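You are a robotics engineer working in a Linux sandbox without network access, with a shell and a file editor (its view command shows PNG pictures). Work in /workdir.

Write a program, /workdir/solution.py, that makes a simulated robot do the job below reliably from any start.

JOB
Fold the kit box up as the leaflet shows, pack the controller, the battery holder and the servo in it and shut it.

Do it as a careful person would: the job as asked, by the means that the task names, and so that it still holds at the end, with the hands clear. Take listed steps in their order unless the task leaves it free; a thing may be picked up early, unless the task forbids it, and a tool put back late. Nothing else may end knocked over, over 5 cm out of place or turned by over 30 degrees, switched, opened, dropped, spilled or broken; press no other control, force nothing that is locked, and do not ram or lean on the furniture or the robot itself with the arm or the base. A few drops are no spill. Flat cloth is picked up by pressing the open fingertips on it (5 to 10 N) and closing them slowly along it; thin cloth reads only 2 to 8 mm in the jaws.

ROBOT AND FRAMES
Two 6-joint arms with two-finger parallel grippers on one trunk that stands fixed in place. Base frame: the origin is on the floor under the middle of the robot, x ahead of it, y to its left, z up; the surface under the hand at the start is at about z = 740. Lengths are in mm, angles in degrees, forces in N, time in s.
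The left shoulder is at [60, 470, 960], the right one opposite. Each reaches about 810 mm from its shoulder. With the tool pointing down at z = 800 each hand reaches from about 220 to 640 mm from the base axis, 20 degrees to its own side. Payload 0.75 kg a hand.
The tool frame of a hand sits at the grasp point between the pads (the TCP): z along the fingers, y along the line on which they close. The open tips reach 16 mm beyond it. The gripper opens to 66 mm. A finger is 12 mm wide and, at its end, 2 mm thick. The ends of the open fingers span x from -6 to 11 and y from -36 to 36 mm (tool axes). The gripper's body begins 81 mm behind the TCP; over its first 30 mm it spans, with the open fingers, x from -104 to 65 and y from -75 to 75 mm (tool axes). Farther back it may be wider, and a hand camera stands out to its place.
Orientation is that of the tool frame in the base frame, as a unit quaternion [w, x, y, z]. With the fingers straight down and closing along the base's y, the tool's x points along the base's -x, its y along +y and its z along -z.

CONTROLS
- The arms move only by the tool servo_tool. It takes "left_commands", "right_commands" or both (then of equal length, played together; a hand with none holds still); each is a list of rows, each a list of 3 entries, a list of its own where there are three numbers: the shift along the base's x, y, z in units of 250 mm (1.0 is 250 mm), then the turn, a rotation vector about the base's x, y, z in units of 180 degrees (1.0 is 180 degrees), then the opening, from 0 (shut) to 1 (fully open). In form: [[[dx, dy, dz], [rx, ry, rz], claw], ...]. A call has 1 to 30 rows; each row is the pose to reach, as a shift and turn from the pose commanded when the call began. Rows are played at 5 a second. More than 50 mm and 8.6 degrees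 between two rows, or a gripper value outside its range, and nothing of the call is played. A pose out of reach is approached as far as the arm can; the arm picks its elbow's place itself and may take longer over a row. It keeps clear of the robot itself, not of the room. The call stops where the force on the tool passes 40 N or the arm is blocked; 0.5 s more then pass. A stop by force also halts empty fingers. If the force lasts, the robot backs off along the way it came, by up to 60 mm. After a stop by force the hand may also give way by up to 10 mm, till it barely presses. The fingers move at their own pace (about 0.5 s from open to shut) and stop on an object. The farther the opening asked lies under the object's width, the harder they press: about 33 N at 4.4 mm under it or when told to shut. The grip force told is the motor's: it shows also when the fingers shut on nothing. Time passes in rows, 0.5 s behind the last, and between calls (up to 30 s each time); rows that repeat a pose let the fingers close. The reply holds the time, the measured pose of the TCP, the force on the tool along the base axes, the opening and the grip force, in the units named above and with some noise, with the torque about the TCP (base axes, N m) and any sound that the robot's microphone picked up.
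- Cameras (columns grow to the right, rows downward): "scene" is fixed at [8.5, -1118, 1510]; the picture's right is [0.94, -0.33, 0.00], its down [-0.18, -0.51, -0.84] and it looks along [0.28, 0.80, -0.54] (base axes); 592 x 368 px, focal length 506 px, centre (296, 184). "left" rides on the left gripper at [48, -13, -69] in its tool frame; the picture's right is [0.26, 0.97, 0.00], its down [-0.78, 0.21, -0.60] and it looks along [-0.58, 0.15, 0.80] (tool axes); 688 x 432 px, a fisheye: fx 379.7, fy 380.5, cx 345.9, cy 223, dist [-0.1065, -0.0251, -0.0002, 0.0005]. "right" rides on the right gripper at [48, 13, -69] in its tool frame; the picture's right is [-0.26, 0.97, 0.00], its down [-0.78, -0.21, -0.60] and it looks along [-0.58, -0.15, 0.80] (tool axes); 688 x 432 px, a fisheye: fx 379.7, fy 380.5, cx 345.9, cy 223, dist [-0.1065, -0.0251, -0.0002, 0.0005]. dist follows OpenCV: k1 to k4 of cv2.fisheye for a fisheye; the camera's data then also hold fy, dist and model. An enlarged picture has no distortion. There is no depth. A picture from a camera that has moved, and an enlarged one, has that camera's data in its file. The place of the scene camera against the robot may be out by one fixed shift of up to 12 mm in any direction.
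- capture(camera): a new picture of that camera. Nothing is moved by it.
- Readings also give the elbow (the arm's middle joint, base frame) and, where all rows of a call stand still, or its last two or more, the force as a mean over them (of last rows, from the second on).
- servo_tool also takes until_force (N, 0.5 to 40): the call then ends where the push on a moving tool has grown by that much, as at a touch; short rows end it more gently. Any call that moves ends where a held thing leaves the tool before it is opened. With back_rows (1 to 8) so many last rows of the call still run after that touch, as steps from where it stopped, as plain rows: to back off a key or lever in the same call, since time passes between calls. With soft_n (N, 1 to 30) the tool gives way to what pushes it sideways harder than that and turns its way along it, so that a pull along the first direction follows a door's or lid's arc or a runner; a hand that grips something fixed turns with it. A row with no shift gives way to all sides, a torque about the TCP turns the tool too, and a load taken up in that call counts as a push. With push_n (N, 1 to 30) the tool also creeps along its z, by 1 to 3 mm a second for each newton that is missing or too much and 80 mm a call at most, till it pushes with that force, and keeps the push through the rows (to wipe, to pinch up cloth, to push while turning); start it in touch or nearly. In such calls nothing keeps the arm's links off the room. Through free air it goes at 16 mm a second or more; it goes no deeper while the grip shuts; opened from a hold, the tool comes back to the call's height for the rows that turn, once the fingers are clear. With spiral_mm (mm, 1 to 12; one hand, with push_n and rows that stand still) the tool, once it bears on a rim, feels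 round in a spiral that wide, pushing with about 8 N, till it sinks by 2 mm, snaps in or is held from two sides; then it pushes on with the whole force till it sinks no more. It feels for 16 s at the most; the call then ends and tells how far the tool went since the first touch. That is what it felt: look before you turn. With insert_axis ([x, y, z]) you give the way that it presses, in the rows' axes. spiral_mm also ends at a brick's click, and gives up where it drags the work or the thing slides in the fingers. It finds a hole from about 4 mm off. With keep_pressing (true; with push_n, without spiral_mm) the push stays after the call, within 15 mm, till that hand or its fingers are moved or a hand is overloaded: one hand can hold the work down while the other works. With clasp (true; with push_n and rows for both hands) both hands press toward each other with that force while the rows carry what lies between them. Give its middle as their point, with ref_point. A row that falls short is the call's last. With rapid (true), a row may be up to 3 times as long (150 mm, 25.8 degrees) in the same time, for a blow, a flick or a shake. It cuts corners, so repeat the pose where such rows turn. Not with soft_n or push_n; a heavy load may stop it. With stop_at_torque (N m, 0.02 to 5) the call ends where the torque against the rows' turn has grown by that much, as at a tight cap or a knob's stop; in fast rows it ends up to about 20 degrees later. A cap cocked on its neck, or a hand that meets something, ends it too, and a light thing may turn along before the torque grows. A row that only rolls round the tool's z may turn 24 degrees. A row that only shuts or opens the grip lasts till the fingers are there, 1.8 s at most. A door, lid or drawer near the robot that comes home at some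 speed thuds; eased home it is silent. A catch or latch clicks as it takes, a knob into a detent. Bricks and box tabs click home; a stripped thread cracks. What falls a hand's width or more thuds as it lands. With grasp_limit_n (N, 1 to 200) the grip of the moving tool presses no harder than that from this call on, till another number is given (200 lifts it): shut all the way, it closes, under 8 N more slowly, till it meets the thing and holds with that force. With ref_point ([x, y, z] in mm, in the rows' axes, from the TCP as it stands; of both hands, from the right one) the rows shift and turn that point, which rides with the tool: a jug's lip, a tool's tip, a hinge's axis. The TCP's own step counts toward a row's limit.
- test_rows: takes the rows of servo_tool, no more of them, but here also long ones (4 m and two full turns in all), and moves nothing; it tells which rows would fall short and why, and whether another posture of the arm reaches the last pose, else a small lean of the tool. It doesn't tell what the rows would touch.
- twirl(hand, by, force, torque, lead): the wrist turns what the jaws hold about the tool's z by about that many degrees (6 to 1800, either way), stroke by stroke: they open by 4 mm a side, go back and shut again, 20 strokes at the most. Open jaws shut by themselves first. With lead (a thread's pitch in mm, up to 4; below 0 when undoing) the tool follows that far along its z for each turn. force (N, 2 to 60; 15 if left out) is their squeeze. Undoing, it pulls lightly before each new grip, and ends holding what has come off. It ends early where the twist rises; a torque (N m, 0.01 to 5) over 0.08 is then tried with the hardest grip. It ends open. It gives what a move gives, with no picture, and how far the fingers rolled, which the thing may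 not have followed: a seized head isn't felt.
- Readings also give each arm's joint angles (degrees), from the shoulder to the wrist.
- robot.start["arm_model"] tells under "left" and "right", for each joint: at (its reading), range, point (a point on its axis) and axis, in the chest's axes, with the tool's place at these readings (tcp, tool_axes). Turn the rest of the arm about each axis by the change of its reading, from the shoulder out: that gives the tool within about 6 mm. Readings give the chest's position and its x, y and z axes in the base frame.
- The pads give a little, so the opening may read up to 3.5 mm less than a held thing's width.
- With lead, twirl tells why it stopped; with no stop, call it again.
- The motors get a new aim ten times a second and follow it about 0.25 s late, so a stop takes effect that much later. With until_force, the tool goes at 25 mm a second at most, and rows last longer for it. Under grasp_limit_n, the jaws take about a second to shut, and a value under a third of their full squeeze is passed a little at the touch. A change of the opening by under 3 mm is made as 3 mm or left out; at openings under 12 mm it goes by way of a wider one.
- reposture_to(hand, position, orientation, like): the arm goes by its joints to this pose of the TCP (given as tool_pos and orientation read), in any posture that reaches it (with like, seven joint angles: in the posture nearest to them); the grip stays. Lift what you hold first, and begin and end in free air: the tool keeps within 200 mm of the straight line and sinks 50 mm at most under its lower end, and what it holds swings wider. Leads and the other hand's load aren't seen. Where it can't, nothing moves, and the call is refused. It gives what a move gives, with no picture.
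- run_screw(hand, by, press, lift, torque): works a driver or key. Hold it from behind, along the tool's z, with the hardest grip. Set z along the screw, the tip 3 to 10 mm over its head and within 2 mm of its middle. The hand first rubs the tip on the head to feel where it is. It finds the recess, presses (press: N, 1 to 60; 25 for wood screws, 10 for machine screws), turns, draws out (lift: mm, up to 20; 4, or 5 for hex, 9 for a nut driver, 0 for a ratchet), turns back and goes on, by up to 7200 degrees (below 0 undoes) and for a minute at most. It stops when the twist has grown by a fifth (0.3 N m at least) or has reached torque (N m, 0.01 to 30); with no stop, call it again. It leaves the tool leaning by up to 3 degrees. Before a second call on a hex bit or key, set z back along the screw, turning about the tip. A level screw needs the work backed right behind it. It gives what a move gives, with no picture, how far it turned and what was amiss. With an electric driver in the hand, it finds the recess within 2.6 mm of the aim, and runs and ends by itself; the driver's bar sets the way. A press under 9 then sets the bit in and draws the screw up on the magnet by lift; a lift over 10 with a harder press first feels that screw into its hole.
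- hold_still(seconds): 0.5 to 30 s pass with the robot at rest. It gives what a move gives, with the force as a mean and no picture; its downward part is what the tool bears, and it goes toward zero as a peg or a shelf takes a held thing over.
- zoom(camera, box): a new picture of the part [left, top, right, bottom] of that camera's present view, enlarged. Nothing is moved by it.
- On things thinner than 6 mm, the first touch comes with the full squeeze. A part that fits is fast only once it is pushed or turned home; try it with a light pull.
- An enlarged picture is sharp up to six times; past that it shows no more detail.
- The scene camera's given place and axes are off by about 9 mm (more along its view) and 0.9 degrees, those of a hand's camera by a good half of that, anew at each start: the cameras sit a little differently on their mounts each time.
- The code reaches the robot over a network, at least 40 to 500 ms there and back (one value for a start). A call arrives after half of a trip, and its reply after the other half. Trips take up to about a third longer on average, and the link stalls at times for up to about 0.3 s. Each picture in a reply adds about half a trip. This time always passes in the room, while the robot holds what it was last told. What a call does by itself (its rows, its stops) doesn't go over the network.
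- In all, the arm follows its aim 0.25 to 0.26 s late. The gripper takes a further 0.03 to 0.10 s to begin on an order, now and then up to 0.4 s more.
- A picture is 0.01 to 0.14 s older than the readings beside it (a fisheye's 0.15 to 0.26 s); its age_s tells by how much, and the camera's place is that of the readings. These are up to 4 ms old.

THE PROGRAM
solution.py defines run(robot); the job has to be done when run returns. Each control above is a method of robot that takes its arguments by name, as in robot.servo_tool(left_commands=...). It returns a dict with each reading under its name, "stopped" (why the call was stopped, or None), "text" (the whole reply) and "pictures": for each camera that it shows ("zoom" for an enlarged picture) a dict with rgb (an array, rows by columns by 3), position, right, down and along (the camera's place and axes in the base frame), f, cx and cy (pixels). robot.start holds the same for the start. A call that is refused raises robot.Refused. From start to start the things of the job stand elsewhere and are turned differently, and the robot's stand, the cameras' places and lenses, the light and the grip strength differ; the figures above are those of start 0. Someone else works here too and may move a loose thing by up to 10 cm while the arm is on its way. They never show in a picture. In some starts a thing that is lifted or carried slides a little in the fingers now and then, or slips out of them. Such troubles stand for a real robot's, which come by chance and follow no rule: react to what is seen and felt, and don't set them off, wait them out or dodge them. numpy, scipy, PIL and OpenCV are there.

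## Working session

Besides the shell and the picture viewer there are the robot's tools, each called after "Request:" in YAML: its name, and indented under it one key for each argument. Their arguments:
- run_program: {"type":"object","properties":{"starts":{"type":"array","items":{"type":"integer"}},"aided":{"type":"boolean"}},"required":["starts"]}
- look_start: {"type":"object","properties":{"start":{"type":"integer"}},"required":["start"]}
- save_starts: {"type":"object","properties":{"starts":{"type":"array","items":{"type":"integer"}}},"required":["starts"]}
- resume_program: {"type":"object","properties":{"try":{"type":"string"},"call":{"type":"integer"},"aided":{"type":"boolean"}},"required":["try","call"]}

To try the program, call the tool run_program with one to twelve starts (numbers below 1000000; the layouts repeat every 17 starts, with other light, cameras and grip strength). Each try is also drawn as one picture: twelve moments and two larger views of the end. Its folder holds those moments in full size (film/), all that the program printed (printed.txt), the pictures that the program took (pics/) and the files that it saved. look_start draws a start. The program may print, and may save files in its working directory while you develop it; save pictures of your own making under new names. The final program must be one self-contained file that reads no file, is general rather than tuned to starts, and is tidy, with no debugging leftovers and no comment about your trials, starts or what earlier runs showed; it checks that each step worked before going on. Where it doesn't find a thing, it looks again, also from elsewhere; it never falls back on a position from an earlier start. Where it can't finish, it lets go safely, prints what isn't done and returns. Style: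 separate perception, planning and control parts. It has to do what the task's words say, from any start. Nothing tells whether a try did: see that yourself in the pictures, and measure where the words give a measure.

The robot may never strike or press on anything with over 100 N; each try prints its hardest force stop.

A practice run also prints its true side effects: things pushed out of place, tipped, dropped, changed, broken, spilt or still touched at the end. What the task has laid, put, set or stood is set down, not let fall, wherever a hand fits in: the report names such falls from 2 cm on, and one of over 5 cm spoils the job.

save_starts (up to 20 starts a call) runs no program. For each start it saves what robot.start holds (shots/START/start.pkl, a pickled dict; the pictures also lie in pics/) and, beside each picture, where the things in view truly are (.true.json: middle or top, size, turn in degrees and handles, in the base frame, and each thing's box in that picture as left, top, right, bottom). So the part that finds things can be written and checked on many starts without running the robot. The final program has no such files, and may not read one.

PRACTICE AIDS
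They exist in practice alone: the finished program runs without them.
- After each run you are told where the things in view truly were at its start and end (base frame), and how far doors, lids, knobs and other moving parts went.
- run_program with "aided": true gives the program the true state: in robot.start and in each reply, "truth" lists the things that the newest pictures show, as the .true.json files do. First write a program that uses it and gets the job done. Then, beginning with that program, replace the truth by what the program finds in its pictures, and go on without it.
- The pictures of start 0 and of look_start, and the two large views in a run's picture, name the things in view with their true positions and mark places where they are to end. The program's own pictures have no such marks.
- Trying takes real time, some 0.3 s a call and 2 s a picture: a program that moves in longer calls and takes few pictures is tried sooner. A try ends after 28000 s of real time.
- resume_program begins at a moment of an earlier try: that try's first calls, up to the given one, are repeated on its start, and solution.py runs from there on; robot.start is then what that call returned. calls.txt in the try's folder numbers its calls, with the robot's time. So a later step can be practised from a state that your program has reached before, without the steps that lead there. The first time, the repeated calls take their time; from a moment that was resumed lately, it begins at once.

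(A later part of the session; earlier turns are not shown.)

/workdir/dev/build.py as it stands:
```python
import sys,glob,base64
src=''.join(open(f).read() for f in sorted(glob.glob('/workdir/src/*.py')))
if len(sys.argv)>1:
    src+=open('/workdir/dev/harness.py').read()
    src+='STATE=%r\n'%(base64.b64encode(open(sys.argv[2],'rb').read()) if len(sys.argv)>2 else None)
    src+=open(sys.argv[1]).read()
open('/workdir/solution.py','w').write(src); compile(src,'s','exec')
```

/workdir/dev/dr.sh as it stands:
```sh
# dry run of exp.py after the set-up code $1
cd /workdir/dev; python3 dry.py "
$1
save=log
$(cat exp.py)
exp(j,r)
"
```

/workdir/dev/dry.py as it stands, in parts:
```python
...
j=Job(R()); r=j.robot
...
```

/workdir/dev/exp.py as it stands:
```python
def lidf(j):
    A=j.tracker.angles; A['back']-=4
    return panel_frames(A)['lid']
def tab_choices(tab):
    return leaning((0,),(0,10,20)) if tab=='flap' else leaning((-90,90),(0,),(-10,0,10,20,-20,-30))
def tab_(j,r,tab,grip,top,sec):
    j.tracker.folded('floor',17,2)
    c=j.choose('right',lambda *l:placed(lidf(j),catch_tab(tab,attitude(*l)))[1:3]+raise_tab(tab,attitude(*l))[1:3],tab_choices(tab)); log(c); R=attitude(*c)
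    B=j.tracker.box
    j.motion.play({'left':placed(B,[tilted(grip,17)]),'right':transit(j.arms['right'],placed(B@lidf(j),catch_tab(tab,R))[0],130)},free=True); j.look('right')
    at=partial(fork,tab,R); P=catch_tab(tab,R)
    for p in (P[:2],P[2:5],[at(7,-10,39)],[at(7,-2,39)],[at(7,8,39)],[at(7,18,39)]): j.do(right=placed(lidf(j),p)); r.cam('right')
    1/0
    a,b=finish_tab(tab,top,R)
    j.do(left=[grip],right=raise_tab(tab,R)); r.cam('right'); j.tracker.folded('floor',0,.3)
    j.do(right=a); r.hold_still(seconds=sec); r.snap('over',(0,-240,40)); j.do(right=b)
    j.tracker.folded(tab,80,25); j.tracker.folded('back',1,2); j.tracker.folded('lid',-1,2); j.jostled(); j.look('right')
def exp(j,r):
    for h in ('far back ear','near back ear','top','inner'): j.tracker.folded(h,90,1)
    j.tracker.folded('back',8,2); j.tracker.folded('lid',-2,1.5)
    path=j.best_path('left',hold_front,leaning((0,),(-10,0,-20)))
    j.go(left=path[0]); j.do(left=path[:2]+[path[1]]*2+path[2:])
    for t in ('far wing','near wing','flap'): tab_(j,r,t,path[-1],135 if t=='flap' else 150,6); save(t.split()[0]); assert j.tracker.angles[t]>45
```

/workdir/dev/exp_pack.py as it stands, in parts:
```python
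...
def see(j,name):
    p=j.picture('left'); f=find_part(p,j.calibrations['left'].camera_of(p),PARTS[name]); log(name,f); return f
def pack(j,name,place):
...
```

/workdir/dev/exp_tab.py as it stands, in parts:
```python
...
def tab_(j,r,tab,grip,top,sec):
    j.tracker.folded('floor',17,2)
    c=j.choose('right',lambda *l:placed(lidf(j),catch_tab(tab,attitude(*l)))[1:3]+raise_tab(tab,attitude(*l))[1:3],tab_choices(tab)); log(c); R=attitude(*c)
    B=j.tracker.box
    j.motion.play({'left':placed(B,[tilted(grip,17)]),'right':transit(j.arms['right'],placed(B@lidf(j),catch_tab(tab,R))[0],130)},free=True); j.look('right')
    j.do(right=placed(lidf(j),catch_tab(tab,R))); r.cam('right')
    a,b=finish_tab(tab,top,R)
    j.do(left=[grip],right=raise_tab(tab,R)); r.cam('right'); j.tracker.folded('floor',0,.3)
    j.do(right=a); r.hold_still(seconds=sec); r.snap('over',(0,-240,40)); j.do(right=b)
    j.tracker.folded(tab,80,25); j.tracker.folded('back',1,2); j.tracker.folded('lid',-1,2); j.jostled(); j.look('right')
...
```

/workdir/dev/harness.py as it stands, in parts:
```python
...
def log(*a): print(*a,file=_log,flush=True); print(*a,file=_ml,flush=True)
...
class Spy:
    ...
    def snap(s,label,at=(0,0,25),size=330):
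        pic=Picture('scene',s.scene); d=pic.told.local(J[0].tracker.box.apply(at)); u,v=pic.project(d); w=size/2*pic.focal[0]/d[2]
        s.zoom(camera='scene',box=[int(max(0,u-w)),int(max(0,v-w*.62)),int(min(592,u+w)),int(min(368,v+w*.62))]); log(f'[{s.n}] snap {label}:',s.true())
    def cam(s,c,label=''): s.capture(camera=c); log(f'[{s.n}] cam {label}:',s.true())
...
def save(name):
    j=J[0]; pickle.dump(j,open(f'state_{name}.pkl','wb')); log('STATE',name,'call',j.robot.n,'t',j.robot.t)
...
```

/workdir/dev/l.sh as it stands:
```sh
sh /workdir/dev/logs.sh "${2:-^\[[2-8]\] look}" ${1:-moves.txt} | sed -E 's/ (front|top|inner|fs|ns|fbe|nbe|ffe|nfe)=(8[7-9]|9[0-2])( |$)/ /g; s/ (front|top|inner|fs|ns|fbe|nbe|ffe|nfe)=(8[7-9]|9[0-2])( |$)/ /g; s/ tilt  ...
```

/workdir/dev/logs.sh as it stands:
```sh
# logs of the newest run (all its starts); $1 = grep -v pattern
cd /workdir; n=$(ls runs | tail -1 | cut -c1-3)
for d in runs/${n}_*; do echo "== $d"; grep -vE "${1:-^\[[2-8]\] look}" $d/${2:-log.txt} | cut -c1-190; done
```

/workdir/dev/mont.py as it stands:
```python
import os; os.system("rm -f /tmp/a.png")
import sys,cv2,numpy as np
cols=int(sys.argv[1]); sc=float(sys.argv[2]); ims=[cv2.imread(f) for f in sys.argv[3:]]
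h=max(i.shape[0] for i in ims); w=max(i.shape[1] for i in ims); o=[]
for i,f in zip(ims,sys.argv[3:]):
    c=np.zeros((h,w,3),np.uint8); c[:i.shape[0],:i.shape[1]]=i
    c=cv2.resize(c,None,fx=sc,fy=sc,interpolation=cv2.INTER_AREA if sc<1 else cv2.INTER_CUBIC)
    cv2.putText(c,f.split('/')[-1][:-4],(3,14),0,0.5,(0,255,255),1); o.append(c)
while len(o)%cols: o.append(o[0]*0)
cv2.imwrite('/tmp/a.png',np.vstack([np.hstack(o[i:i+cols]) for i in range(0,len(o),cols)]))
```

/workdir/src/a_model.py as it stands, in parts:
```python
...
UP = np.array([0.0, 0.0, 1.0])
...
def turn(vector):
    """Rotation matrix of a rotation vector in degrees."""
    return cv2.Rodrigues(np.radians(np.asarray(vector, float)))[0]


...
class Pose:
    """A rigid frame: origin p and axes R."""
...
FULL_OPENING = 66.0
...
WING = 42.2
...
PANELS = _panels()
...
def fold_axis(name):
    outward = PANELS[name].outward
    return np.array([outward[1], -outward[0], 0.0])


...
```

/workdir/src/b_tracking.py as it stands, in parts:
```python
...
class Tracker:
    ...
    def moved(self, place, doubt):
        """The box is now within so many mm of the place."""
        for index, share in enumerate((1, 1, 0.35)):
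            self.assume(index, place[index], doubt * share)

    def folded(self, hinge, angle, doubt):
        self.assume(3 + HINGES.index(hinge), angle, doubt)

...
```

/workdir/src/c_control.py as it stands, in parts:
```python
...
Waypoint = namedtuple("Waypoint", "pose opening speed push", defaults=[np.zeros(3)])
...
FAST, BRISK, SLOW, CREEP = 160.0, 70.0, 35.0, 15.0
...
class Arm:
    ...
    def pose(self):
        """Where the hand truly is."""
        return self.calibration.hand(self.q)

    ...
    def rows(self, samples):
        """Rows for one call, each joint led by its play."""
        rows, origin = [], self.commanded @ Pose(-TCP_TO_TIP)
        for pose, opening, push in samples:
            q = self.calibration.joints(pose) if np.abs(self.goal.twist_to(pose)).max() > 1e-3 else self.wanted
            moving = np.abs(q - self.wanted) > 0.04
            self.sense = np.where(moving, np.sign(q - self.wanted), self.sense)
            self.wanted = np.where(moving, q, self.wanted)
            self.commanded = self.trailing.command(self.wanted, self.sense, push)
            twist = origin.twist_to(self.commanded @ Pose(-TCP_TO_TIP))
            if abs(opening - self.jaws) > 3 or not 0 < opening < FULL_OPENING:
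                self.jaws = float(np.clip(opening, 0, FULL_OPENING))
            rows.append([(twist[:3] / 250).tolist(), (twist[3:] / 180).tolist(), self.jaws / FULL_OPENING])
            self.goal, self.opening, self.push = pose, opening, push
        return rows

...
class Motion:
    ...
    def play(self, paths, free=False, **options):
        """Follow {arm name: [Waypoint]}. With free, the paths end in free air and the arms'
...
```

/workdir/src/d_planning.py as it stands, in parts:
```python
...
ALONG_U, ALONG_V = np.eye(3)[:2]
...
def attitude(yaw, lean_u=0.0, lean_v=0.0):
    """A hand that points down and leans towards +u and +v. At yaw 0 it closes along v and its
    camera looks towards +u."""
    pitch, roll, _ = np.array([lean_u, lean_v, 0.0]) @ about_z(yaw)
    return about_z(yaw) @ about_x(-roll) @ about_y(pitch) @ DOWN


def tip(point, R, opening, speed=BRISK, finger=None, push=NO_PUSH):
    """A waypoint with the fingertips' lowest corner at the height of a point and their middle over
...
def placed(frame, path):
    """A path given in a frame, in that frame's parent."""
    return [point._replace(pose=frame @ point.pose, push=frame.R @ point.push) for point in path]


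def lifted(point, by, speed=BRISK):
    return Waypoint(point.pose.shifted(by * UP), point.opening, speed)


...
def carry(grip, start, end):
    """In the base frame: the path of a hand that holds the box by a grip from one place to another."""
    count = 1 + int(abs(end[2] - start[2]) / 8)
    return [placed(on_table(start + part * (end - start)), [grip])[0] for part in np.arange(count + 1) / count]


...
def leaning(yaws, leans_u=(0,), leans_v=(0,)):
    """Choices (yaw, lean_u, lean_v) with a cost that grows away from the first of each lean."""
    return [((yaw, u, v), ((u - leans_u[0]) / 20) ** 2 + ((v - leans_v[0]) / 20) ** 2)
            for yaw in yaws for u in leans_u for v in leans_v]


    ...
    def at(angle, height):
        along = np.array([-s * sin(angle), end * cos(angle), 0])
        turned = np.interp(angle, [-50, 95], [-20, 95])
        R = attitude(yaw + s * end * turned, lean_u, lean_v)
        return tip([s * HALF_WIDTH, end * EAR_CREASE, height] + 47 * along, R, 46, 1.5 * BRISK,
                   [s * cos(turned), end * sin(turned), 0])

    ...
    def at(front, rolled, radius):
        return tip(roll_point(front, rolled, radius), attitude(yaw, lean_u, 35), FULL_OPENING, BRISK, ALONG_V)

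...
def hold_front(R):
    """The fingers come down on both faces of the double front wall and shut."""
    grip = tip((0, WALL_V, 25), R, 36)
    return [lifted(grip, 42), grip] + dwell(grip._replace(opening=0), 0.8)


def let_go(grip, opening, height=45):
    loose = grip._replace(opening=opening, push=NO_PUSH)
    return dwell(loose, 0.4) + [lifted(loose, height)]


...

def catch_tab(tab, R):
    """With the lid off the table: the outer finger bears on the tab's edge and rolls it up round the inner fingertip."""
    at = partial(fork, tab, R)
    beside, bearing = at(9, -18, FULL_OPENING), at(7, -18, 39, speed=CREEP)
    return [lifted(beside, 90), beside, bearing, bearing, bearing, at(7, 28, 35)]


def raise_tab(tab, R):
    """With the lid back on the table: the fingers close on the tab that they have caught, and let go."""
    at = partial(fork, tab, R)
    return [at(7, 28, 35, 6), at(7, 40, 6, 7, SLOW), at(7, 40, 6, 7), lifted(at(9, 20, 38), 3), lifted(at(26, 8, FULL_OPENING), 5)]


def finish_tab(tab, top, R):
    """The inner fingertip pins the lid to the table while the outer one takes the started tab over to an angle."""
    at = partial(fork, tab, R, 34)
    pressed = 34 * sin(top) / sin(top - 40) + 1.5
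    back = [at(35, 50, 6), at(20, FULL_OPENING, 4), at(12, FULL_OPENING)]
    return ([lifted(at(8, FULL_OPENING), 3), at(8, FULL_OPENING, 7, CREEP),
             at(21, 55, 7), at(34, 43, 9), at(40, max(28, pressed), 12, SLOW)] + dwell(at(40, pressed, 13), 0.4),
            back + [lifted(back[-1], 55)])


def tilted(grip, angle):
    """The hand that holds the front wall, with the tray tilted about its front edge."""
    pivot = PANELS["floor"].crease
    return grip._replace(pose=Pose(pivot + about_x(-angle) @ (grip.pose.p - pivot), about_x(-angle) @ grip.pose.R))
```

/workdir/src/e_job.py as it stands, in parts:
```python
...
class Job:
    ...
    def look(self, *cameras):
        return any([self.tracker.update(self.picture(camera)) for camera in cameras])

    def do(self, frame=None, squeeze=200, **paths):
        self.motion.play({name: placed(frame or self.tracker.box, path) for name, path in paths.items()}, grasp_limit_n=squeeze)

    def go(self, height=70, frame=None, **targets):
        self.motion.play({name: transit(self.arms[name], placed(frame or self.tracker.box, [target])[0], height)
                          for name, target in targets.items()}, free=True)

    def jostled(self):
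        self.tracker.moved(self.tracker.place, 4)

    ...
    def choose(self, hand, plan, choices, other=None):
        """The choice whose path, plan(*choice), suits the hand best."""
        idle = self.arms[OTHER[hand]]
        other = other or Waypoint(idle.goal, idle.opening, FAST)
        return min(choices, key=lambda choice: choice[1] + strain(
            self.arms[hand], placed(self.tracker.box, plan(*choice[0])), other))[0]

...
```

View /tmp/a.png

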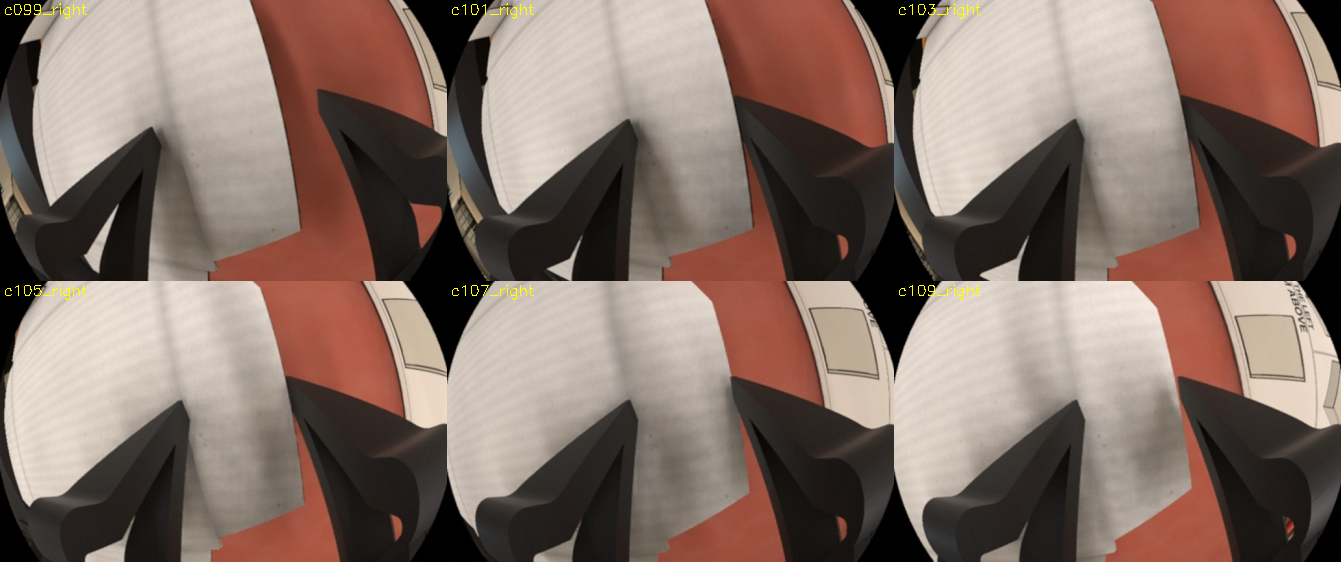

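```bash
cd /workdir && python3 - <<'E'
p='src/d_planning.py'; s=open(p).read()
s=s.replace("at(9, -18, FULL_OPENING), at(7, -18, 39, speed=CREEP)","at(6, -28, FULL_OPENING), at(8, -28, 38, speed=CREEP)")
s=s.replace("bearing, bearing, bearing, at(7, 28, 35)]","bearing, bearing, at(8, 0, 35), at(8, 28, 31)]").replace("[at(7, 28, 35, 6),","[at(7, 28, 31, 6),")
open(p,'w').write(s)
s=open('dev/exp_tab.py').read()
s=s.replace("    j.tracker.folded('floor',17,2)\n","""    st=np.array([400,-55,-14 if tab=='far wing' else -2.]); mv=carry(lifted(grip,2),j.tracker.place,st); j.tracker.moved(st,5); grip=grip._replace(push=-15*UP)
    j.tracker.folded('floor',16,2)
""")
s=s.replace("{'left':placed(B,[tilted(grip,17)]),","{'left':mv+placed(B,[tilted(grip,17)]),").replace(",130)},free=True)",",130)})")
s=s.replace("(-10,0,10,20,-20,-30)","(0,-10,10,20,-20)")
s=s.replace("path[:2]+[path[1]]*2+path[2:])","path[:2]+[path[1]]*2+path[2:]); path[-1]=lifted(path[-1],j.arms['left'].pose.p[2]-j.arms['left'].goal.p[2])")
open('dev/exp.py','w').write(s)
E
sh dev/dr.sh "at((400,-57,-4),**TRAY,back=8,lid=-2)"; python3 dev/build.py dev/exp.py runs/042_start14/state_tray.pkl
```

```text
      chose [  0 -20   0]
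3s exp:24 | l 521 HANDS 3
6s exp:24 | l 521 HANDS 3
      chose [-90   0 -20]
9s tab_:14 | l 518 BOX near side 17 | r 562 HANDS 6
15s tab_:15 | r 531 q6=155
21s tab_:17 | l 517 BOX near side 20 | r 341 q5=5 q6=178 TABLE 19 BOX flap 2
24s tab_:18 | r 335 q5=6 TABLE 23 BOX flap 12
27s tab_:18 | r 325 q5=6 BOX lid 19
      chose [ 90   0 -10]
31s tab_:14 | l 517 q5=25 | r 340
37s tab_:15 | r 397
42s tab_:17 | l 517 BOX near side 20 | r 413 TABLE 24 BOX flap 1
46s tab_:18 | r 433 TABLE 29
49s tab_:18 | r 419
      chose [0 0 0]
52s tab_:14 | l 517 q5=25 | r 372
58s tab_:15 | r 429
63s tab_:17 | l 517 BOX near side 20 | r 427 TABLE 27 BOX flap 1
67s tab_:18 | r 439
70s tab_:18 | r 430
```

Request:
resume_program:
  try: "042_start14"
  call: 93
  aided: true

```text
start 14: the program ran to its end; ended at 240 s after 7 calls; force stops 0; side effects: kit box front is still touched; kit box inner is still touched; kit box left dust is still touched; picture: runs/056_start14/film.png
truly, at the start (base frame, mm): kit box middle [388.0, -5.0, 741.0], turned 162.0 degrees; controller middle [630.0, 164.0, 750.0], turned 20.0 degrees; kit box inside top [388.0, -7.0, 743.0], turned 162.0 degrees; battery holder middle [434.0, 233.0, 750.0], turned -120.0 degrees; servo middle [321.0, 323.0, 750.0], turned 115.0 degrees; kit box back wall middle [354.0, -112.0, 741.0], turned to -0.0 degrees (shut 90.0, open 0.0); kit box right side middle [277.0, 31.0, 741.0], turned to 0.0 degrees (shut 90.0, open 0.0); kit box right back ear middle [243.0, -76.0, 741.0], turned to 0.0 degrees (shut 90.0, open 0.0); kit box front wall middle [422.0, 102.0, 741.0], turned to -0.0 degrees (shut 90.0, open 0.0); kit box left side middle [500.0, -41.0, 741.0], turned to 0.0 degrees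 (shut 90.0, open 0.0); kit box left back ear middle [466.0, -147.0, 741.0], turned to 0.0 degrees (shut 90.0, open 0.0); kit box right front ear middle [311.0, 138.0, 741.0], turned to -0.0 degrees (shut 90.0, open 0.0); kit box wall top middle [431.0, 130.0, 741.0], turned to -0.0 degrees (shut 90.0, open 0.0); kit box lid middle [321.0, -214.0, 741.0], turned to 0.0 degrees (shut 90.0, open 0.0); kit box inner wall middle [440.0, 157.0, 741.0], turned to -0.0 degrees (shut 90.0, open 0.0); kit box left front ear middle [534.0, 67.0, 741.0], turned to -0.0 degrees (shut 90.0, open 0.0)
truly, at the end (base frame, mm): kit box middle [397.0, -53.0, 766.0], turned 165.0 degrees; kit box inside top [397.0, -55.0, 767.0], turned 165.0 degrees; battery holder middle [434.0, 233.0, 750.0], turned -120.0 degrees; servo middle [321.0, 323.0, 750.0], turned 115.0 degrees; kit box wall top middle [423.0, 38.0, 791.0], turned to 91.1 degrees (shut 90.0, open 0.0); kit box left lid wing middle [436.0, -281.0, 844.0], turned to 57.6 degrees (shut 90.0, open 0.0); kit box inner wall middle [420.0, 28.0, 768.0], turned to 89.4 degrees (shut 90.0, open 0.0); kit box front wall middle [421.0, 34.0, 766.0], turned to 89.5 degrees (shut 90.0, open 0.0); kit box right front ear middle [361.0, 47.0, 767.0], turned to 89.6 degrees (shut 90.0, open 0.0); kit box lid middle [341.0, -256.0, 827.0], turned to -3.8 degrees (shut 90.0, open 0.0); kit box right side middle [311.0, -22.0, 790.0], turned to 90.2 degrees (shut 90.0, open 0.0); kit box left side middle [488.0, -71.0, 790.0], turned to 89.9 degrees (shut 90.0, open 0.0); kit box lid flap middle [315.0, -352.0, 853.0], turned to -0.0 degrees (shut 90.0, open 0.0); kit box left back ear middle [439.0, -140.0, 813.0], turned to 90.4 degrees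 (shut 90.0, open 0.0); kit box back wall middle [369.0, -157.0, 798.0], turned to 2.4 degrees (shut 90.0, open 0.0); kit box right back ear middle [317.0, -107.0, 813.0], turned to 89.6 degrees (shut 90.0, open 0.0)
truly, parts that move: kit box back wall turns from 90 (shut) to 0 (open) degrees: -0 at the start, -0 to 8 on the way, 2.4 at the end; kit box right side turns from 90 (shut) to 0 (open) degrees: 0 at the start, 0 to 90.2 on the way, 90.2 at the end; kit box right back ear turns from 90 (shut) to 0 (open) degrees: 0 at the start, 0 to 89.7 on the way, 89.6 at the end; kit box front wall turns from 90 (shut) to 0 (open) degrees: -0 at the start, -0 to 89.5 on the way, 89.5 at the end; kit box left side turns from 90 (shut) to 0 (open) degrees: 0 at the start, 0 to 89.9 on the way, 89.9 at the end; kit box left back ear turns from 90 (shut) to 0 (open) degrees: 0 at the start, 0 to 90.5 on the way, 90.4 at the end; kit box right front ear turns from 90 (shut) to 0 (open) degrees: -0 at the start, -0 to 89.6 on the way, 89.6 at the end; kit box wall top turns from 90 (shut) to 0 (open) degrees: -0 at the start, -0 to 91.4 on the way, 91.1 at the end
```

```bash
cd /workdir && sh dev/l.sh
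```

```text
== runs/056_start14
  94 t226 l~ [-2 82 62] e [-1.7 -0.7 -6.5] F [  7 -10   1] w36.0 0N
  95 t229 l  [ 2 82 32] e [ 1.6 -1.3  5.4] F [ 4 -9  6] w8.5 32N
(-90, 0, -20)
  96 t231 l  [-2 94 32] e [-2.2  1.6  0.1] F [ 14 -11  11] w8.5 32N
  96 t231 r  [ 110 -200  169] e [-0.2 -1.6 -1.4] F [-20 -11  -3] w65.8 0N
[97] look r ok 64 0.65 [397.3 -53.7 -13.6] T400,-54,-14 
  !! 98 stopped in row 25 (right hand): the held thing left the tool; the commanded pose is now the measured one []
  99 t239 r  [  94 -221  103] e [ 1.2 -1.5 -2.7] F [13 11 -4] w32.5 4N
[100] cam : box [397, -53, 766] -15 tilt 16 back=2 lid=-4 fw=58 
  100 t239 l  [ 0 93 32] e [-3.2  1.5 -0.2] F [ 7 -7 17] w8.5 32N
  100 t239 r  [  94 -221  103] e [ 1.2 -1.5 -2.7] F [13 11 -4] w32.5 4N
tab_:1407 do:1189 _p:1372 play:892 Failed('the right arm cannot reach')
```

```bash
cd /workdir && python3 - <<'E'
s=open('dev/exp.py').read()
s=s.replace("placed(lidf(j),catch_tab(tab,attitude(*l)))[1:3]+raise_tab(tab,attitude(*l))[1:3],tab_choices(tab)); log(c); R=attitude(*c)","placed(lidf(j),catch_tab(tab,attitude(*l)))[1:],tab_choices(tab)); R=attitude(*c); c2=j.choose('right',lambda *l:raise_tab(tab,attitude(*l)),tab_choices(tab)); R2=attitude(*c2); log(c,c2)")
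s=s.replace("finish_tab(tab,top,R)","finish_tab(tab,top,R2)").replace("right=raise_tab(tab,R))","right=raise_tab(tab,R2))").replace("leaning((-90,90),(0,),(0,-10","leaning((90,),(0,),(0,-10")
open('dev/exp.py','w').write(s)
E
sh dev/dr.sh "at((400,-57,-4),**TRAY,back=8,lid=-2)" | head -9; python3 dev/build.py dev/exp.py runs/042_start14/state_tray.pkl
```

```text
      chose [  0 -20   0]
3s exp:24 | l 521 HANDS 3
6s exp:24 | l 521 HANDS 3
      chose [ 90   0 -20]
      chose [90  0 10]
9s tab_:14 | l 518 BOX near side 17 | r 560 HANDS 6
15s tab_:15 | r 534
20s tab_:17 | l 517 BOX near side 20 | r 411 TABLE 24 BOX far wing 1
24s tab_:18 | r 405 TABLE 28
```

Request:
resume_program:
  try: "042_start14"
  call: 93
  aided: true

```text
start 14: the program ran to its end; ended at 249 s after 9 calls; force stops 1, the hardest at 40 N; side effects: kit box front is still touched; kit box inner is still touched; picture: runs/057_start14/film.png
truly, at the start (base frame, mm): kit box middle [388.0, -5.0, 741.0], turned 162.0 degrees; controller middle [630.0, 164.0, 750.0], turned 20.0 degrees; kit box inside top [388.0, -7.0, 743.0], turned 162.0 degrees; battery holder middle [434.0, 233.0, 750.0], turned -120.0 degrees; servo middle [321.0, 323.0, 750.0], turned 115.0 degrees; kit box back wall middle [354.0, -112.0, 741.0], turned to -0.0 degrees (shut 90.0, open 0.0); kit box right side middle [277.0, 31.0, 741.0], turned to 0.0 degrees (shut 90.0, open 0.0); kit box right back ear middle [243.0, -76.0, 741.0], turned to 0.0 degrees (shut 90.0, open 0.0); kit box front wall middle [422.0, 102.0, 741.0], turned to -0.0 degrees (shut 90.0, open 0.0); kit box left side middle [500.0, -41.0, 741.0], turned to 0.0 degrees (shut 90.0, open 0.0); kit box left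 back ear middle [466.0, -147.0, 741.0], turned to 0.0 degrees (shut 90.0, open 0.0); kit box right front ear middle [311.0, 138.0, 741.0], turned to -0.0 degrees (shut 90.0, open 0.0); kit box wall top middle [431.0, 130.0, 741.0], turned to -0.0 degrees (shut 90.0, open 0.0); kit box lid middle [321.0, -214.0, 741.0], turned to 0.0 degrees (shut 90.0, open 0.0); kit box inner wall middle [440.0, 157.0, 741.0], turned to -0.0 degrees (shut 90.0, open 0.0); kit box left front ear middle [534.0, 67.0, 741.0], turned to -0.0 degrees (shut 90.0, open 0.0)
truly, at the end (base frame, mm): kit box middle [394.0, -57.0, 741.0], turned 163.0 degrees; controller middle [630.0, 164.0, 750.0], turned 20.0 degrees; kit box inside top [393.0, -58.0, 743.0], turned 163.0 degrees; battery holder middle [434.0, 233.0, 750.0], turned -120.0 degrees; servo middle [321.0, 323.0, 750.0], turned 115.0 degrees; kit box wall top middle [418.0, 23.0, 792.0], turned to 91.4 degrees (shut 90.0, open 0.0); kit box inner wall middle [417.0, 20.0, 767.0], turned to 89.1 degrees (shut 90.0, open 0.0); kit box front wall middle [419.0, 26.0, 767.0], turned to 90.0 degrees (shut 90.0, open 0.0); kit box left lid wing middle [427.0, -299.0, 756.0], turned to 38.0 degrees (shut 90.0, open 0.0); kit box right front ear middle [358.0, 41.0, 767.0], turned to 89.6 degrees (shut 90.0, open 0.0); kit box left front ear middle [477.0, 5.0, 767.0], turned to 89.6 degrees (shut 90.0, open 0.0); kit box lid middle [330.0, -266.0, 744.0], turned to -1.9 degrees (shut 90.0, open 0.0); kit box right side middle [306.0, -30.0, 767.0], turned to 90.2 degrees (shut 90.0, open 0.0); kit box left side middle [481.0, -83.0, 767.0], turned to 89.9 degrees (shut 90.0, open 0.0); kit box lid flap middle [300.0, -364.0, 745.0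], turned to 0.6 degrees (shut 90.0, open 0.0); kit box left back ear middle [430.0, -154.0, 767.0], turned to 90.4 degrees (shut 90.0, open 0.0)
truly, parts that move: kit box back wall turns from 90 (shut) to 0 (open) degrees: -0 at the start, -0 to 8.1 on the way, 2.4 at the end; kit box right side turns from 90 (shut) to 0 (open) degrees: 0 at the start, 0 to 90.2 on the way, 90.2 at the end; kit box right back ear turns from 90 (shut) to 0 (open) degrees: 0 at the start, 0 to 89.7 on the way, 89.6 at the end; kit box front wall turns from 90 (shut) to 0 (open) degrees: -0 at the start, -0 to 90 on the way, 90 at the end; kit box left side turns from 90 (shut) to 0 (open) degrees: 0 at the start, 0 to 89.9 on the way, 89.9 at the end; kit box left back ear turns from 90 (shut) to 0 (open) degrees: 0 at the start, 0 to 90.5 on the way, 90.4 at the end; kit box right front ear turns from 90 (shut) to 0 (open) degrees: -0 at the start, -0 to 89.6 on the way, 89.6 at the end; kit box wall top turns from 90 (shut) to 0 (open) degrees: -0 at the start, -0 to 91.4 on the way, 91.4 at the end
```

```bash
cd /workdir && sh dev/l.sh
```

```text
== runs/057_start14
  94 t226 l~ [-2 82 62] e [-1.7 -0.7 -6.5] F [  7 -10   1] w36.0 0N
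  95 t229 l  [ 2 82 32] e [ 1.6 -1.3  5.4] F [ 4 -9  6] w8.5 32N
(90, 0, -20) (90, 0, 10)
  96 t232 l  [-2 94 32] e [-2.2  1.8  0.1] F [ 15 -12  10] w8.5 32N
  96 t232 r  [ 108 -197  170] e [-1.4  1.3 -1.3] F [-19 -12  -3] w65.8 0N
[97] look r ok 248 0.89 [396.9 -54.1 -13.2] T401,-54,-14 
  98 t240 r  [  93 -218  107] e [ 0.2  0.3 -1.8] F [13 11 -3] w32.5 4N
[99] cam : box [398, -53, 765] -15 tilt 16 back=4 lid=-3 fw=59 
  100 t245 l  [ 0 85 32] e [ 0.5  2.  -0.2] F [-5  7 20] w8.6 32N
  100 t245 r  [  93 -235   12] e [-0.8  2.5 -1.4] F [-11 -10   3] w65.8 0N
[101] cam : box [396, -56] -15 lid=-2 fw=33 
  !! 102 stopped in row 15 (right hand): the force on the tool passed its limit at 40 N (the readings are from after th []
  102 t249 r  [  77 -238   27] e [0. 0. 0.] F [-1 -2  0] w24.7 0N
tab_:1408 do:1189 _p:1372 play:901 carry_on:916 Stopped('stopped in row 15 (right hand): the force on the tool passed its limit at 40 N (the readings are from after the stop); the commanded 
```

```bash
cd /workdir && python3 - <<'E'
p='src/d_planning.py'; s=open(p).read()
i=s.index('def catch_tab'); k=s.index('def finish_tab')
s=s[:i]+'''def on_tab(tab, R, angle, roll, opening, speed=BRISK, clear=0.0):
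    """On the flat lid: the outer finger bears on the edge of a tab, 21 mm up from its tip."""
    panel, axis = PANELS[tab], fold_axis(tab)
    edge = panel.crease - 18 * abs(panel.outward[0]) * ALONG_V + turn(angle * axis) @ panel.outward * WING
    point = edge + turn(roll * axis) @ (-21 * UP - (2 + opening / 2) * panel.outward) + clear * panel.outward
    return Waypoint(Pose(point, turn(roll * axis) @ R), opening, speed)


def catch_tab(tab, R):
    """With the lid off the table: the outer finger slants under the tab's edge, and the jaws shut while it
    follows the edge upwards."""
    at = partial(on_tab, tab, R)
    beside = at(0, -28, 60, clear=20)
    return [lifted(beside, 90), beside, at(0, -28, 42, SLOW, -3), at(0, -28, 38, SLOW, -3), at(15, -26, 24, CREEP, -3),
            at(33, -24, 14, SLOW, -2), at(63, -22, 0, SLOW), at(63, -22, 0)]


def roll_tab(tab, top, R):
    """The pinched tab is taken over to an angle; then back, and let go."""
    def pinched(angle):
        return on_tab(tab, R, angle, angle - 85, 0, 1.5 * BRISK)

    loose = pinched(0.6 * top)._replace(opening=40)
    return ([pinched(angle) for angle in np.linspace(85, top, 4)],
            [pinched(0.8 * top), pinched(0.6 * top), loose, loose, lifted(loose, 60)._replace(opening=FULL_OPENING)])


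'''+s[k:]
open(p,'w').write(s)
s=open('dev/exp.py').read()
i=s.index("    j.do(right=placed(lidf(j),catch_tab"); k=s.index('def exp')
s=s[:i]+'''    L=lidf(j); a,b=roll_tab(tab,top,R2)
    j.do(right=placed(L,catch_tab(tab,R))); r.cam('right')
    j.do(right=placed(L,a)); r.hold_still(seconds=sec); r.snap('over',(0,-240,80)); j.do(right=placed(L,b))
    j.tracker.folded(tab,70,25); j.tracker.folded('back',1,4); j.tracker.folded('lid',-1,3); j.jostled(); j.look('right')
'''+s[k:]
s=s.replace("lambda *l:raise_tab(tab,attitude(*l))","lambda *l:placed(lidf(j),roll_tab(tab,top,attitude(*l))[0])").replace("135 if t=='flap' else 150,6","135,8").replace("A['back']-=4","A['back']-=3")
open('dev/exp.py','w').write(s)
E
sh dev/dr.sh "at((400,-57,-4),**TRAY,back=8,lid=-2)" | tail -n +4; python3 dev/build.py dev/exp.py runs/042_start14/state_tray.pkl
```

```text
      chose [ 90   0 -20]
      chose [90  0  0]
9s tab_:14 | l 518 BOX near side 17 | r 561 HANDS 7
14s tab_:16 | r 542
17s tab_:17 | r 489
21s tab_:17 | r 518
      chose [ 90   0 -10]
      chose [90  0  0]
24s tab_:14 | l 517 q5=25 | r 479
29s tab_:16 | r 291
32s tab_:17 | r 482
37s tab_:17 | r 471
      chose [0 0 0]
      chose [0 0 0]
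39s tab_:14 | l 517 q5=25 | r 384
44s tab_:16 | r 380
47s tab_:17 | r 479
52s tab_:17 | r 470
```

Request:
resume_program:
  try: "042_start14"
  call: 93
  aided: true

```text
start 14: the program ran to its end; ended at 307 s after 29 calls; force stops 0; side effects: kit box front is still touched; kit box inner is still touched; picture: runs/058_start14/film.png
truly, at the start (base frame, mm): kit box middle [388.0, -5.0, 741.0], turned 162.0 degrees; controller middle [630.0, 164.0, 750.0], turned 20.0 degrees; kit box inside top [388.0, -7.0, 743.0], turned 162.0 degrees; battery holder middle [434.0, 233.0, 750.0], turned -120.0 degrees; servo middle [321.0, 323.0, 750.0], turned 115.0 degrees; kit box back wall middle [354.0, -112.0, 741.0], turned to -0.0 degrees (shut 90.0, open 0.0); kit box right side middle [277.0, 31.0, 741.0], turned to 0.0 degrees (shut 90.0, open 0.0); kit box right back ear middle [243.0, -76.0, 741.0], turned to 0.0 degrees (shut 90.0, open 0.0); kit box front wall middle [422.0, 102.0, 741.0], turned to -0.0 degrees (shut 90.0, open 0.0); kit box left side middle [500.0, -41.0, 741.0], turned to 0.0 degrees (shut 90.0, open 0.0); kit box left back ear middle [466.0, -147.0, 741.0], turned to 0.0 degrees (shut 90.0, open 0.0); kit box right front ear middle [311.0, 138.0, 741.0], turned to -0.0 degrees (shut 90.0, open 0.0); kit box wall top middle [431.0, 130.0, 741.0], turned to -0.0 degrees (shut 90.0, open 0.0); kit box lid middle [321.0, -214.0, 741.0], turned to 0.0 degrees (shut 90.0, open 0.0); kit box inner wall middle [440.0, 157.0, 741.0], turned to -0.0 degrees (shut 90.0, open 0.0); kit box left front ear middle [534.0, 67.0, 741.0], turned to -0.0 degrees (shut 90.0, open 0.0)
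truly, at the end (base frame, mm): kit box middle [398.0, -51.0, 765.0], turned 177.0 degrees; controller middle [630.0, 164.0, 750.0], turned 20.0 degrees; kit box inside top [398.0, -53.0, 767.0], turned 177.0 degrees; battery holder middle [434.0, 233.0, 750.0], turned -120.0 degrees; servo middle [321.0, 323.0, 750.0], turned 115.0 degrees; kit box wall top middle [402.0, 43.0, 791.0], turned to 94.5 degrees (shut 90.0, open 0.0); kit box front wall middle [402.0, 39.0, 766.0], turned to 89.5 degrees (shut 90.0, open 0.0); kit box inner wall middle [402.0, 33.0, 767.0], turned to 86.1 degrees (shut 90.0, open 0.0); kit box right front ear middle [340.0, 38.0, 767.0], turned to 89.6 degrees (shut 90.0, open 0.0); kit box lid flap middle [385.0, -339.0, 866.0], turned to 82.3 degrees (shut 90.0, open 0.0); kit box right side middle [307.0, -40.0, 790.0], turned to 90.2 degrees (shut 90.0, open 0.0); kit box lid middle [389.0, -262.0, 824.0], turned to -2.2 degrees (shut 90.0, open 0.0); kit box left side middle [490.0, -48.0, 790.0], turned to 89.8 degrees (shut 90.0, open 0.0); kit box left lid wing middle [479.0, -265.0, 844.0], turned to 82.0 degrees (shut 90.0, open 0.0); kit box right lid wing middle [297.0, -257.0, 844.0], turned to 75.6 degrees (shut 90.0, open 0.0); kit box right back ear middle [332.0, -122.0, 813.0], turned to 89.6 degrees (shut 90.0, open 0.0)
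truly, parts that move: kit box back wall turns from 90 (shut) to 0 (open) degrees: -0 at the start, -0 to 8 on the way, 2.5 at the end; kit box right side turns from 90 (shut) to 0 (open) degrees: 0 at the start, 0 to 90.2 on the way, 90.2 at the end; kit box right back ear turns from 90 (shut) to 0 (open) degrees: 0 at the start, 0 to 89.7 on the way, 89.6 at the end; kit box front wall turns from 90 (shut) to 0 (open) degrees: -0 at the start, -0 to 89.5 on the way, 89.5 at the end; kit box left side turns from 90 (shut) to 0 (open) degrees: 0 at the start, 0 to 89.9 on the way, 89.8 at the end; kit box left back ear turns from 90 (shut) to 0 (open) degrees: 0 at the start, 0 to 90.5 on the way, 90.4 at the end; kit box right front ear turns from 90 (shut) to 0 (open) degrees: -0 at the start, -0 to 89.6 on the way, 89.6 at the end; kit box wall top turns from 90 (shut) to 0 (open) degrees: -0 at the start, -0 to 94.5 on the way, 94.5 at the end
```

```bash
cd /workdir && sh dev/l.sh
```

```text
== runs/058_start14
  94 t226 l~ [-2 82 62] e [-1.7 -0.7 -6.5] F [  7 -10   1] w36.0 0N
  95 t229 l  [ 2 82 32] e [ 1.6 -1.3  5.4] F [ 4 -9  6] w8.5 32N
(90, 0, -20) (90, 0, 0)
  96 t232 l  [-2 95 32] e [-2.3  2.5  0.1] F [ 14 -11  10] w8.5 32N
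  96 t232 r  [ 111 -193  180] e [ 0.4  0.2 -1.8] F [-20 -12  -4] w59.8 0N
[97] look r ok 235 0.85 [396.9 -53.7 -13.3] T400,-53,-14 
  98 t238 r  [  95 -213  116] e [-1.3  1.6 -2.5] F [18 11 -1] w2.2 32N
[99] cam : box [400, -52, 765] -14 tilt 16 back=5 lid=-3 fw=65 
  100 t241 r  [  68 -213  113] e [-3.3  3.2 -2.3] F [0 3 5] w2.0 32N
[102] snap over: box [400, -52, 764] -14 tilt 15 back=4 fw=139 
  103 t254 r  [  89 -193  174] e [-0.8  1.1 -2.7] F [-2 -3 -8] w65.8 0N
[104] look r ok 65 0.66 [396.8 -51.9 -13. ] T400,-52,-14 back=4 lid=0/-0 fw=82/82
STATE far call 104 t 254.5
(90, 0, 0) (90, 0, 0)
  105 t258 l  [-1 93 32] e [-0.8  0.7  0.3] F [ 10 -16   9] w8.5 31N
  105 t258 r  [-111 -196  174] e [-0.6  2.  -2. ] F [ 5 14 -1] w61.8 0N
[106] look r FAIL 106 0.56 [400. -55.  -2.] T400,-55,-3 top=90/93 back=4 lid=0/-1
  107 t263 r  [ -98 -217  107] e [-2.2  1.  -4. ] F [ -4  -2 -11] w6.1 6N
[108] cam : box [401, -53, 765] -1 tilt 16 top=93 back=4 lid=-4 nbe=90 nw=54
  109 t267 r  [ -71 -217  105] e [ 0.3  2.  -1.8] F [-17  -9   3] w5.8 4N
[111] snap over: box [402, -52, 765] -1 tilt 16 top=94 lid=-2 nbe=90 nw=128
  112 t280 r  [ -91 -197  167] e [-1.5  2.5 -3.2] F [-1 -2 -9] w65.9 0N
[113] look r FAIL 79 0.53 [400. -55.  -2.] T400,-52,-2 top=90/94 inner=90/87 back=1?/2 lid=-1/-3 nw=70?/76
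STATE near call 113 t 280.2
(0, 0, 0) (0, 0, 0)
  114 t284 l  [-1 93 32] e [-1.2  1.1 -0. ] F [ 11 -17  10] w8.5 32N
  114 t284 r  [  -1 -293  186] e [-0.6 -0.4 -2.2] F [17  4  1] w61.9 0N
[115] look r ok 151 0.86 [396.4 -55.2  -1.9] T399,-55,-2 top=90/94 inner=90/86 back=2 lid=-2/-3 nw=70?/76
  116 t290 r  [   0 -290  122] e [0.5 1.9 0.5] F [ 2 -1 -7] w2.0 31N
[117] cam : box [399, -52, 765] -2 tilt 16 top=94 inner=86 flap=66 fw=82 nw=76
  118 t294 r  [   0 -265  111] e [-0.4  3.8 -1.5] F [-10 -12   4] w1.9 31N
[120] snap over: box [398, -52, 765] -3 tilt 16 top=94 inner=86 flap=139 fw=82 nw=76
  121 t307 r  [  -1 -269  176] e [-0.8  1.8 -4.4] F [ -1  -2 -10] w65.8 0N
[122] look r ok 59 0.72 [395.8 -52.   -2. ] T398,-51,-3 top=90/94 inner=90/86 back=-0 lid=-1/-2 flap=80/82 nw=70?/76
STATE flap call 122 t 306.8
```

```bash
cd /workdir && cp dev/exp.py dev/exp_tab.py
python3 - <<'E'
p='src/c_control.py'; s=open(p).read()
s=s.replace("self.jaws = float(np.clip(opening, 0, FULL_OPENING))","self.jaws = float(min(opening, FULL_OPENING) * (opening > 7))")
open(p,'w').write(s)
s=open('dev/exp_pack.py').read()
s=s[:s.index('def exp')]+'''def exp(j,r):
    g=lifted(hold_front(attitude(0,-20,0))[-1],5)
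    j.go(left=g,right=tip((0,-300,170),attitude(0),66)); j.tracker.folded('floor',0,.2); j.tracker.folded('back',1,2)
    st=np.array([400,70,-4.]); j.motion.play({'left':carry(lifted(g,2),j.tracker.place,st)})
    j.tracker.moved(st,6); j.do(left=let_go(g,50)); j.look('left')
    pack(j,'battery holder',np.array([426,239,60.])); pack(j,'servo',np.array([322,329,25.]));  pack(j,'controller',np.array([619,172,20.]))
    save('packed')
    path=hold_front(attitude(0,-10,0))
    j.go(left=path[0]); j.do(left=path[:2]+[path[1]]*2+path[2:]); g=lifted(path[-1],j.arms['left'].pose.p[2]-j.arms['left'].goal.p[2])
    st=np.array([380,-30,-8.]); j.motion.play({'left':carry(lifted(g,2),j.tracker.place,st)}); j.tracker.moved(st,6)
    j.go(right=tip((0,-330,110),attitude(90,0,-10),66)); j.look('right'); save('ready')
'''
open('dev/exp.py','w').write(s)
E
python3 dev/build.py dev/exp.py runs/058_start14/state_flap.pkl
```

```text
(no output)
```

Request:
resume_program:
  try: "058_start14"
  call: 122
  aided: true

```text
start 14: the program ran to its end; ended at 345 s after 20 calls; force stops 0; side effects: none; picture: runs/059_start14/film.png
truly, at the start (base frame, mm): kit box middle [388.0, -5.0, 741.0], turned 162.0 degrees; controller middle [630.0, 164.0, 750.0], turned 20.0 degrees; kit box inside top [388.0, -7.0, 743.0], turned 162.0 degrees; battery holder middle [434.0, 233.0, 750.0], turned -120.0 degrees; servo middle [321.0, 323.0, 750.0], turned 115.0 degrees; kit box back wall middle [354.0, -112.0, 741.0], turned to -0.0 degrees (shut 90.0, open 0.0); kit box right side middle [277.0, 31.0, 741.0], turned to 0.0 degrees (shut 90.0, open 0.0); kit box right back ear middle [243.0, -76.0, 741.0], turned to 0.0 degrees (shut 90.0, open 0.0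); kit box front wall middle [422.0, 102.0, 741.0], turned to -0.0 degrees (shut 90.0, open 0.0); kit box left side middle [500.0, -41.0, 741.0], turned to 0.0 degrees (shut 90.0, open 0.0); kit box left back ear middle [466.0, -147.0, 741.0], turned to 0.0 degrees (shut 90.0, open 0.0); kit box right front ear middle [311.0, 138.0, 741.0], turned to -0.0 degrees (shut 90.0, open 0.0); kit box wall top middle [431.0, 130.0, 741.0], turned to -0.0 degrees (shut 90.0, open 0.0); kit box lid middle [321.0, -214.0, 741.0], turned to 0.0 degrees (shut 90.0, open 0.0); kit box inner wall middle [440.0, 157.0, 741.0], turned to -0.0 degrees (shut 90.0, open 0.0); kit box left front ear middle [534.0, 67.0, 741.0], turned to -0.0 degrees (shut 90.0, open 0.0)
truly, at the end (base frame, mm): kit box middle [402.0, 64.0, 741.0], turned 175.0 degrees; controller middle [630.0, 164.0, 750.0], turned 20.0 degrees; kit box inside top [401.0, 63.0, 743.0], turned 175.0 degrees; battery holder middle [369.0, 95.0, 753.0], turned 175.0 degrees; servo middle [436.0, 90.0, 753.0], turned 85.0 degrees; kit box left front ear middle [471.0, 142.0, 767.0], turned to 89.6 degrees (shut 90.0, open 0.0); kit box left side middle [493.0, 57.0, 767.0], turned to 89.8 degrees (shut 90.0, open 0.0); kit box wall top middle [409.0, 148.0, 792.0], turned to 93.4 degrees (shut 90.0, open 0.0); kit box front wall middle [409.0, 151.0, 767.0], turned to 89.5 degrees (shut 90.0, open 0.0); kit box inner wall middle [408.0, 144.0, 767.0], turned to 85.8 degrees (shut 90.0, open 0.0); kit box lid flap middle [376.0, -238.0, 764.0], turned to 82.1 degrees (shut 90.0, open 0.0); kit box left back ear middle [457.0, -24.0, 767.0], turned to 90.4 degrees (shut 90.0, open 0.0); kit box left lid wing middle [472.0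, -165.0, 763.0], turned to 82.0 degrees (shut 90.0, open 0.0); kit box right side middle [310.0, 72.0, 767.0], turned to 90.1 degrees (shut 90.0, open 0.0); kit box lid middle [383.0, -154.0, 743.0], turned to -2.1 degrees (shut 90.0, open 0.0); kit box back wall middle [392.0, -47.0, 742.0], turned to 2.0 degrees (shut 90.0, open 0.0)
truly, parts that move: kit box back wall turns from 90 (shut) to 0 (open) degrees: -0 at the start, -1.7 to 8 on the way, 2 at the end; kit box right side turns from 90 (shut) to 0 (open) degrees: 0 at the start, 0 to 90.2 on the way, 90.1 at the end; kit box right back ear turns from 90 (shut) to 0 (open) degrees: 0 at the start, 0 to 89.7 on the way, 89.6 at the end; kit box front wall turns from 90 (shut) to 0 (open) degrees: -0 at the start, -0 to 89.8 on the way, 89.5 at the end; kit box left side turns from 90 (shut) to 0 (open) degrees: 0 at the start, 0 to 89.9 on the way, 89.8 at the end; kit box left back ear turns from 90 (shut) to 0 (open) degrees: 0 at the start, 0 to 90.5 on the way, 90.4 at the end; kit box right front ear turns from 90 (shut) to 0 (open) degrees: -0 at the start, -0 to 89.6 on the way, 89.6 at the end; kit box wall top turns from 90 (shut) to 0 (open) degrees: -0 at the start, -0 to 94.5 on the way, 93.4 at the end
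```

```bash
cd /workdir && sh dev/l.sh log.txt; python3 dev/mont.py 2 0.8 runs/058_start14/c106* runs/058_start14/c113* $(ls runs/059_start14/c*.jpg | tail -2)
```

```text
== runs/059_start14
[126] look l ok 52 0.70 [400.   69.4  -4.3] T402,64,-5 top=90/93 inner=90/86 lid=-1/-2 nw=70?
(0, 0, 0)
battery holder [428.4 237.8  60. ]
[131] cam : box [402, 64] -5 top=93 inner=86 back=2 lid=-2 flap=82 fw=82 
[133] look l ok 67 0.74 [398.3  69.8  -4.1] T402,64,-5 top=90/93 inner=90/86 lid=-1 nw=70?
[('controller', [630.0, 164.0, 750.0], 20.0), ('battery holder', [369.0, 95.0, 753.0], 175.0), ('servo', [321.0, 323.0, 750.0], 115.0)]
(0, 0, 0)
servo [322.2 328.5  25.3]
[138] cam : box [402, 64] -5 top=93 inner=86 back=2 lid=-2 flap=82 fw=82 
[140] look l ok 72 0.89 [398.2  69.6  -4.2] T402,64,-5 top=90/93 inner=90/86 lid=-0/-2 nw=70?
[('controller', [630.0, 164.0, 750.0], 20.0), ('battery holder', [369.0, 95.0, 753.0], 175.0), ('servo', [436.0, 90.0, 753.0], 85.0)]
(0, -35, 7)
controller None
pack:1421 on_table:104 TypeError("'NoneType' object is not subscriptable")
```

View /tmp/a.png

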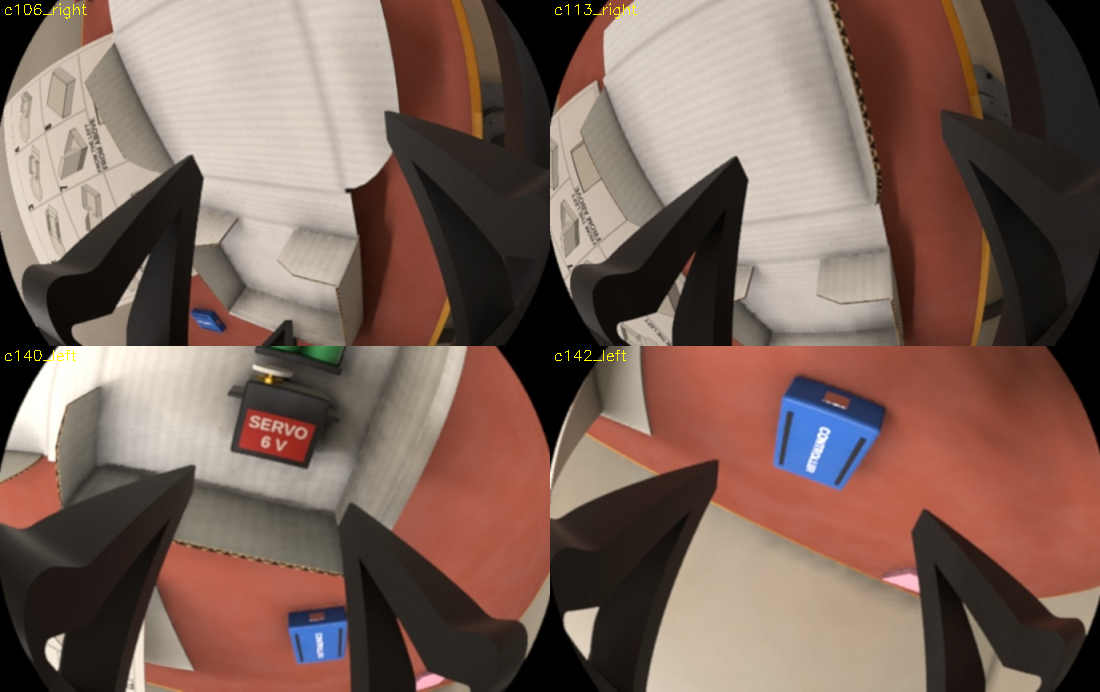

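```bash
cd /workdir && sed -i 's/log(name,f); return f/log(name,f); return np.array([623,170,20.]) if f is None else f/' dev/exp.py && python3 dev/build.py dev/exp.py runs/058_start14/state_flap.pkl
```

```text
(no output)
```

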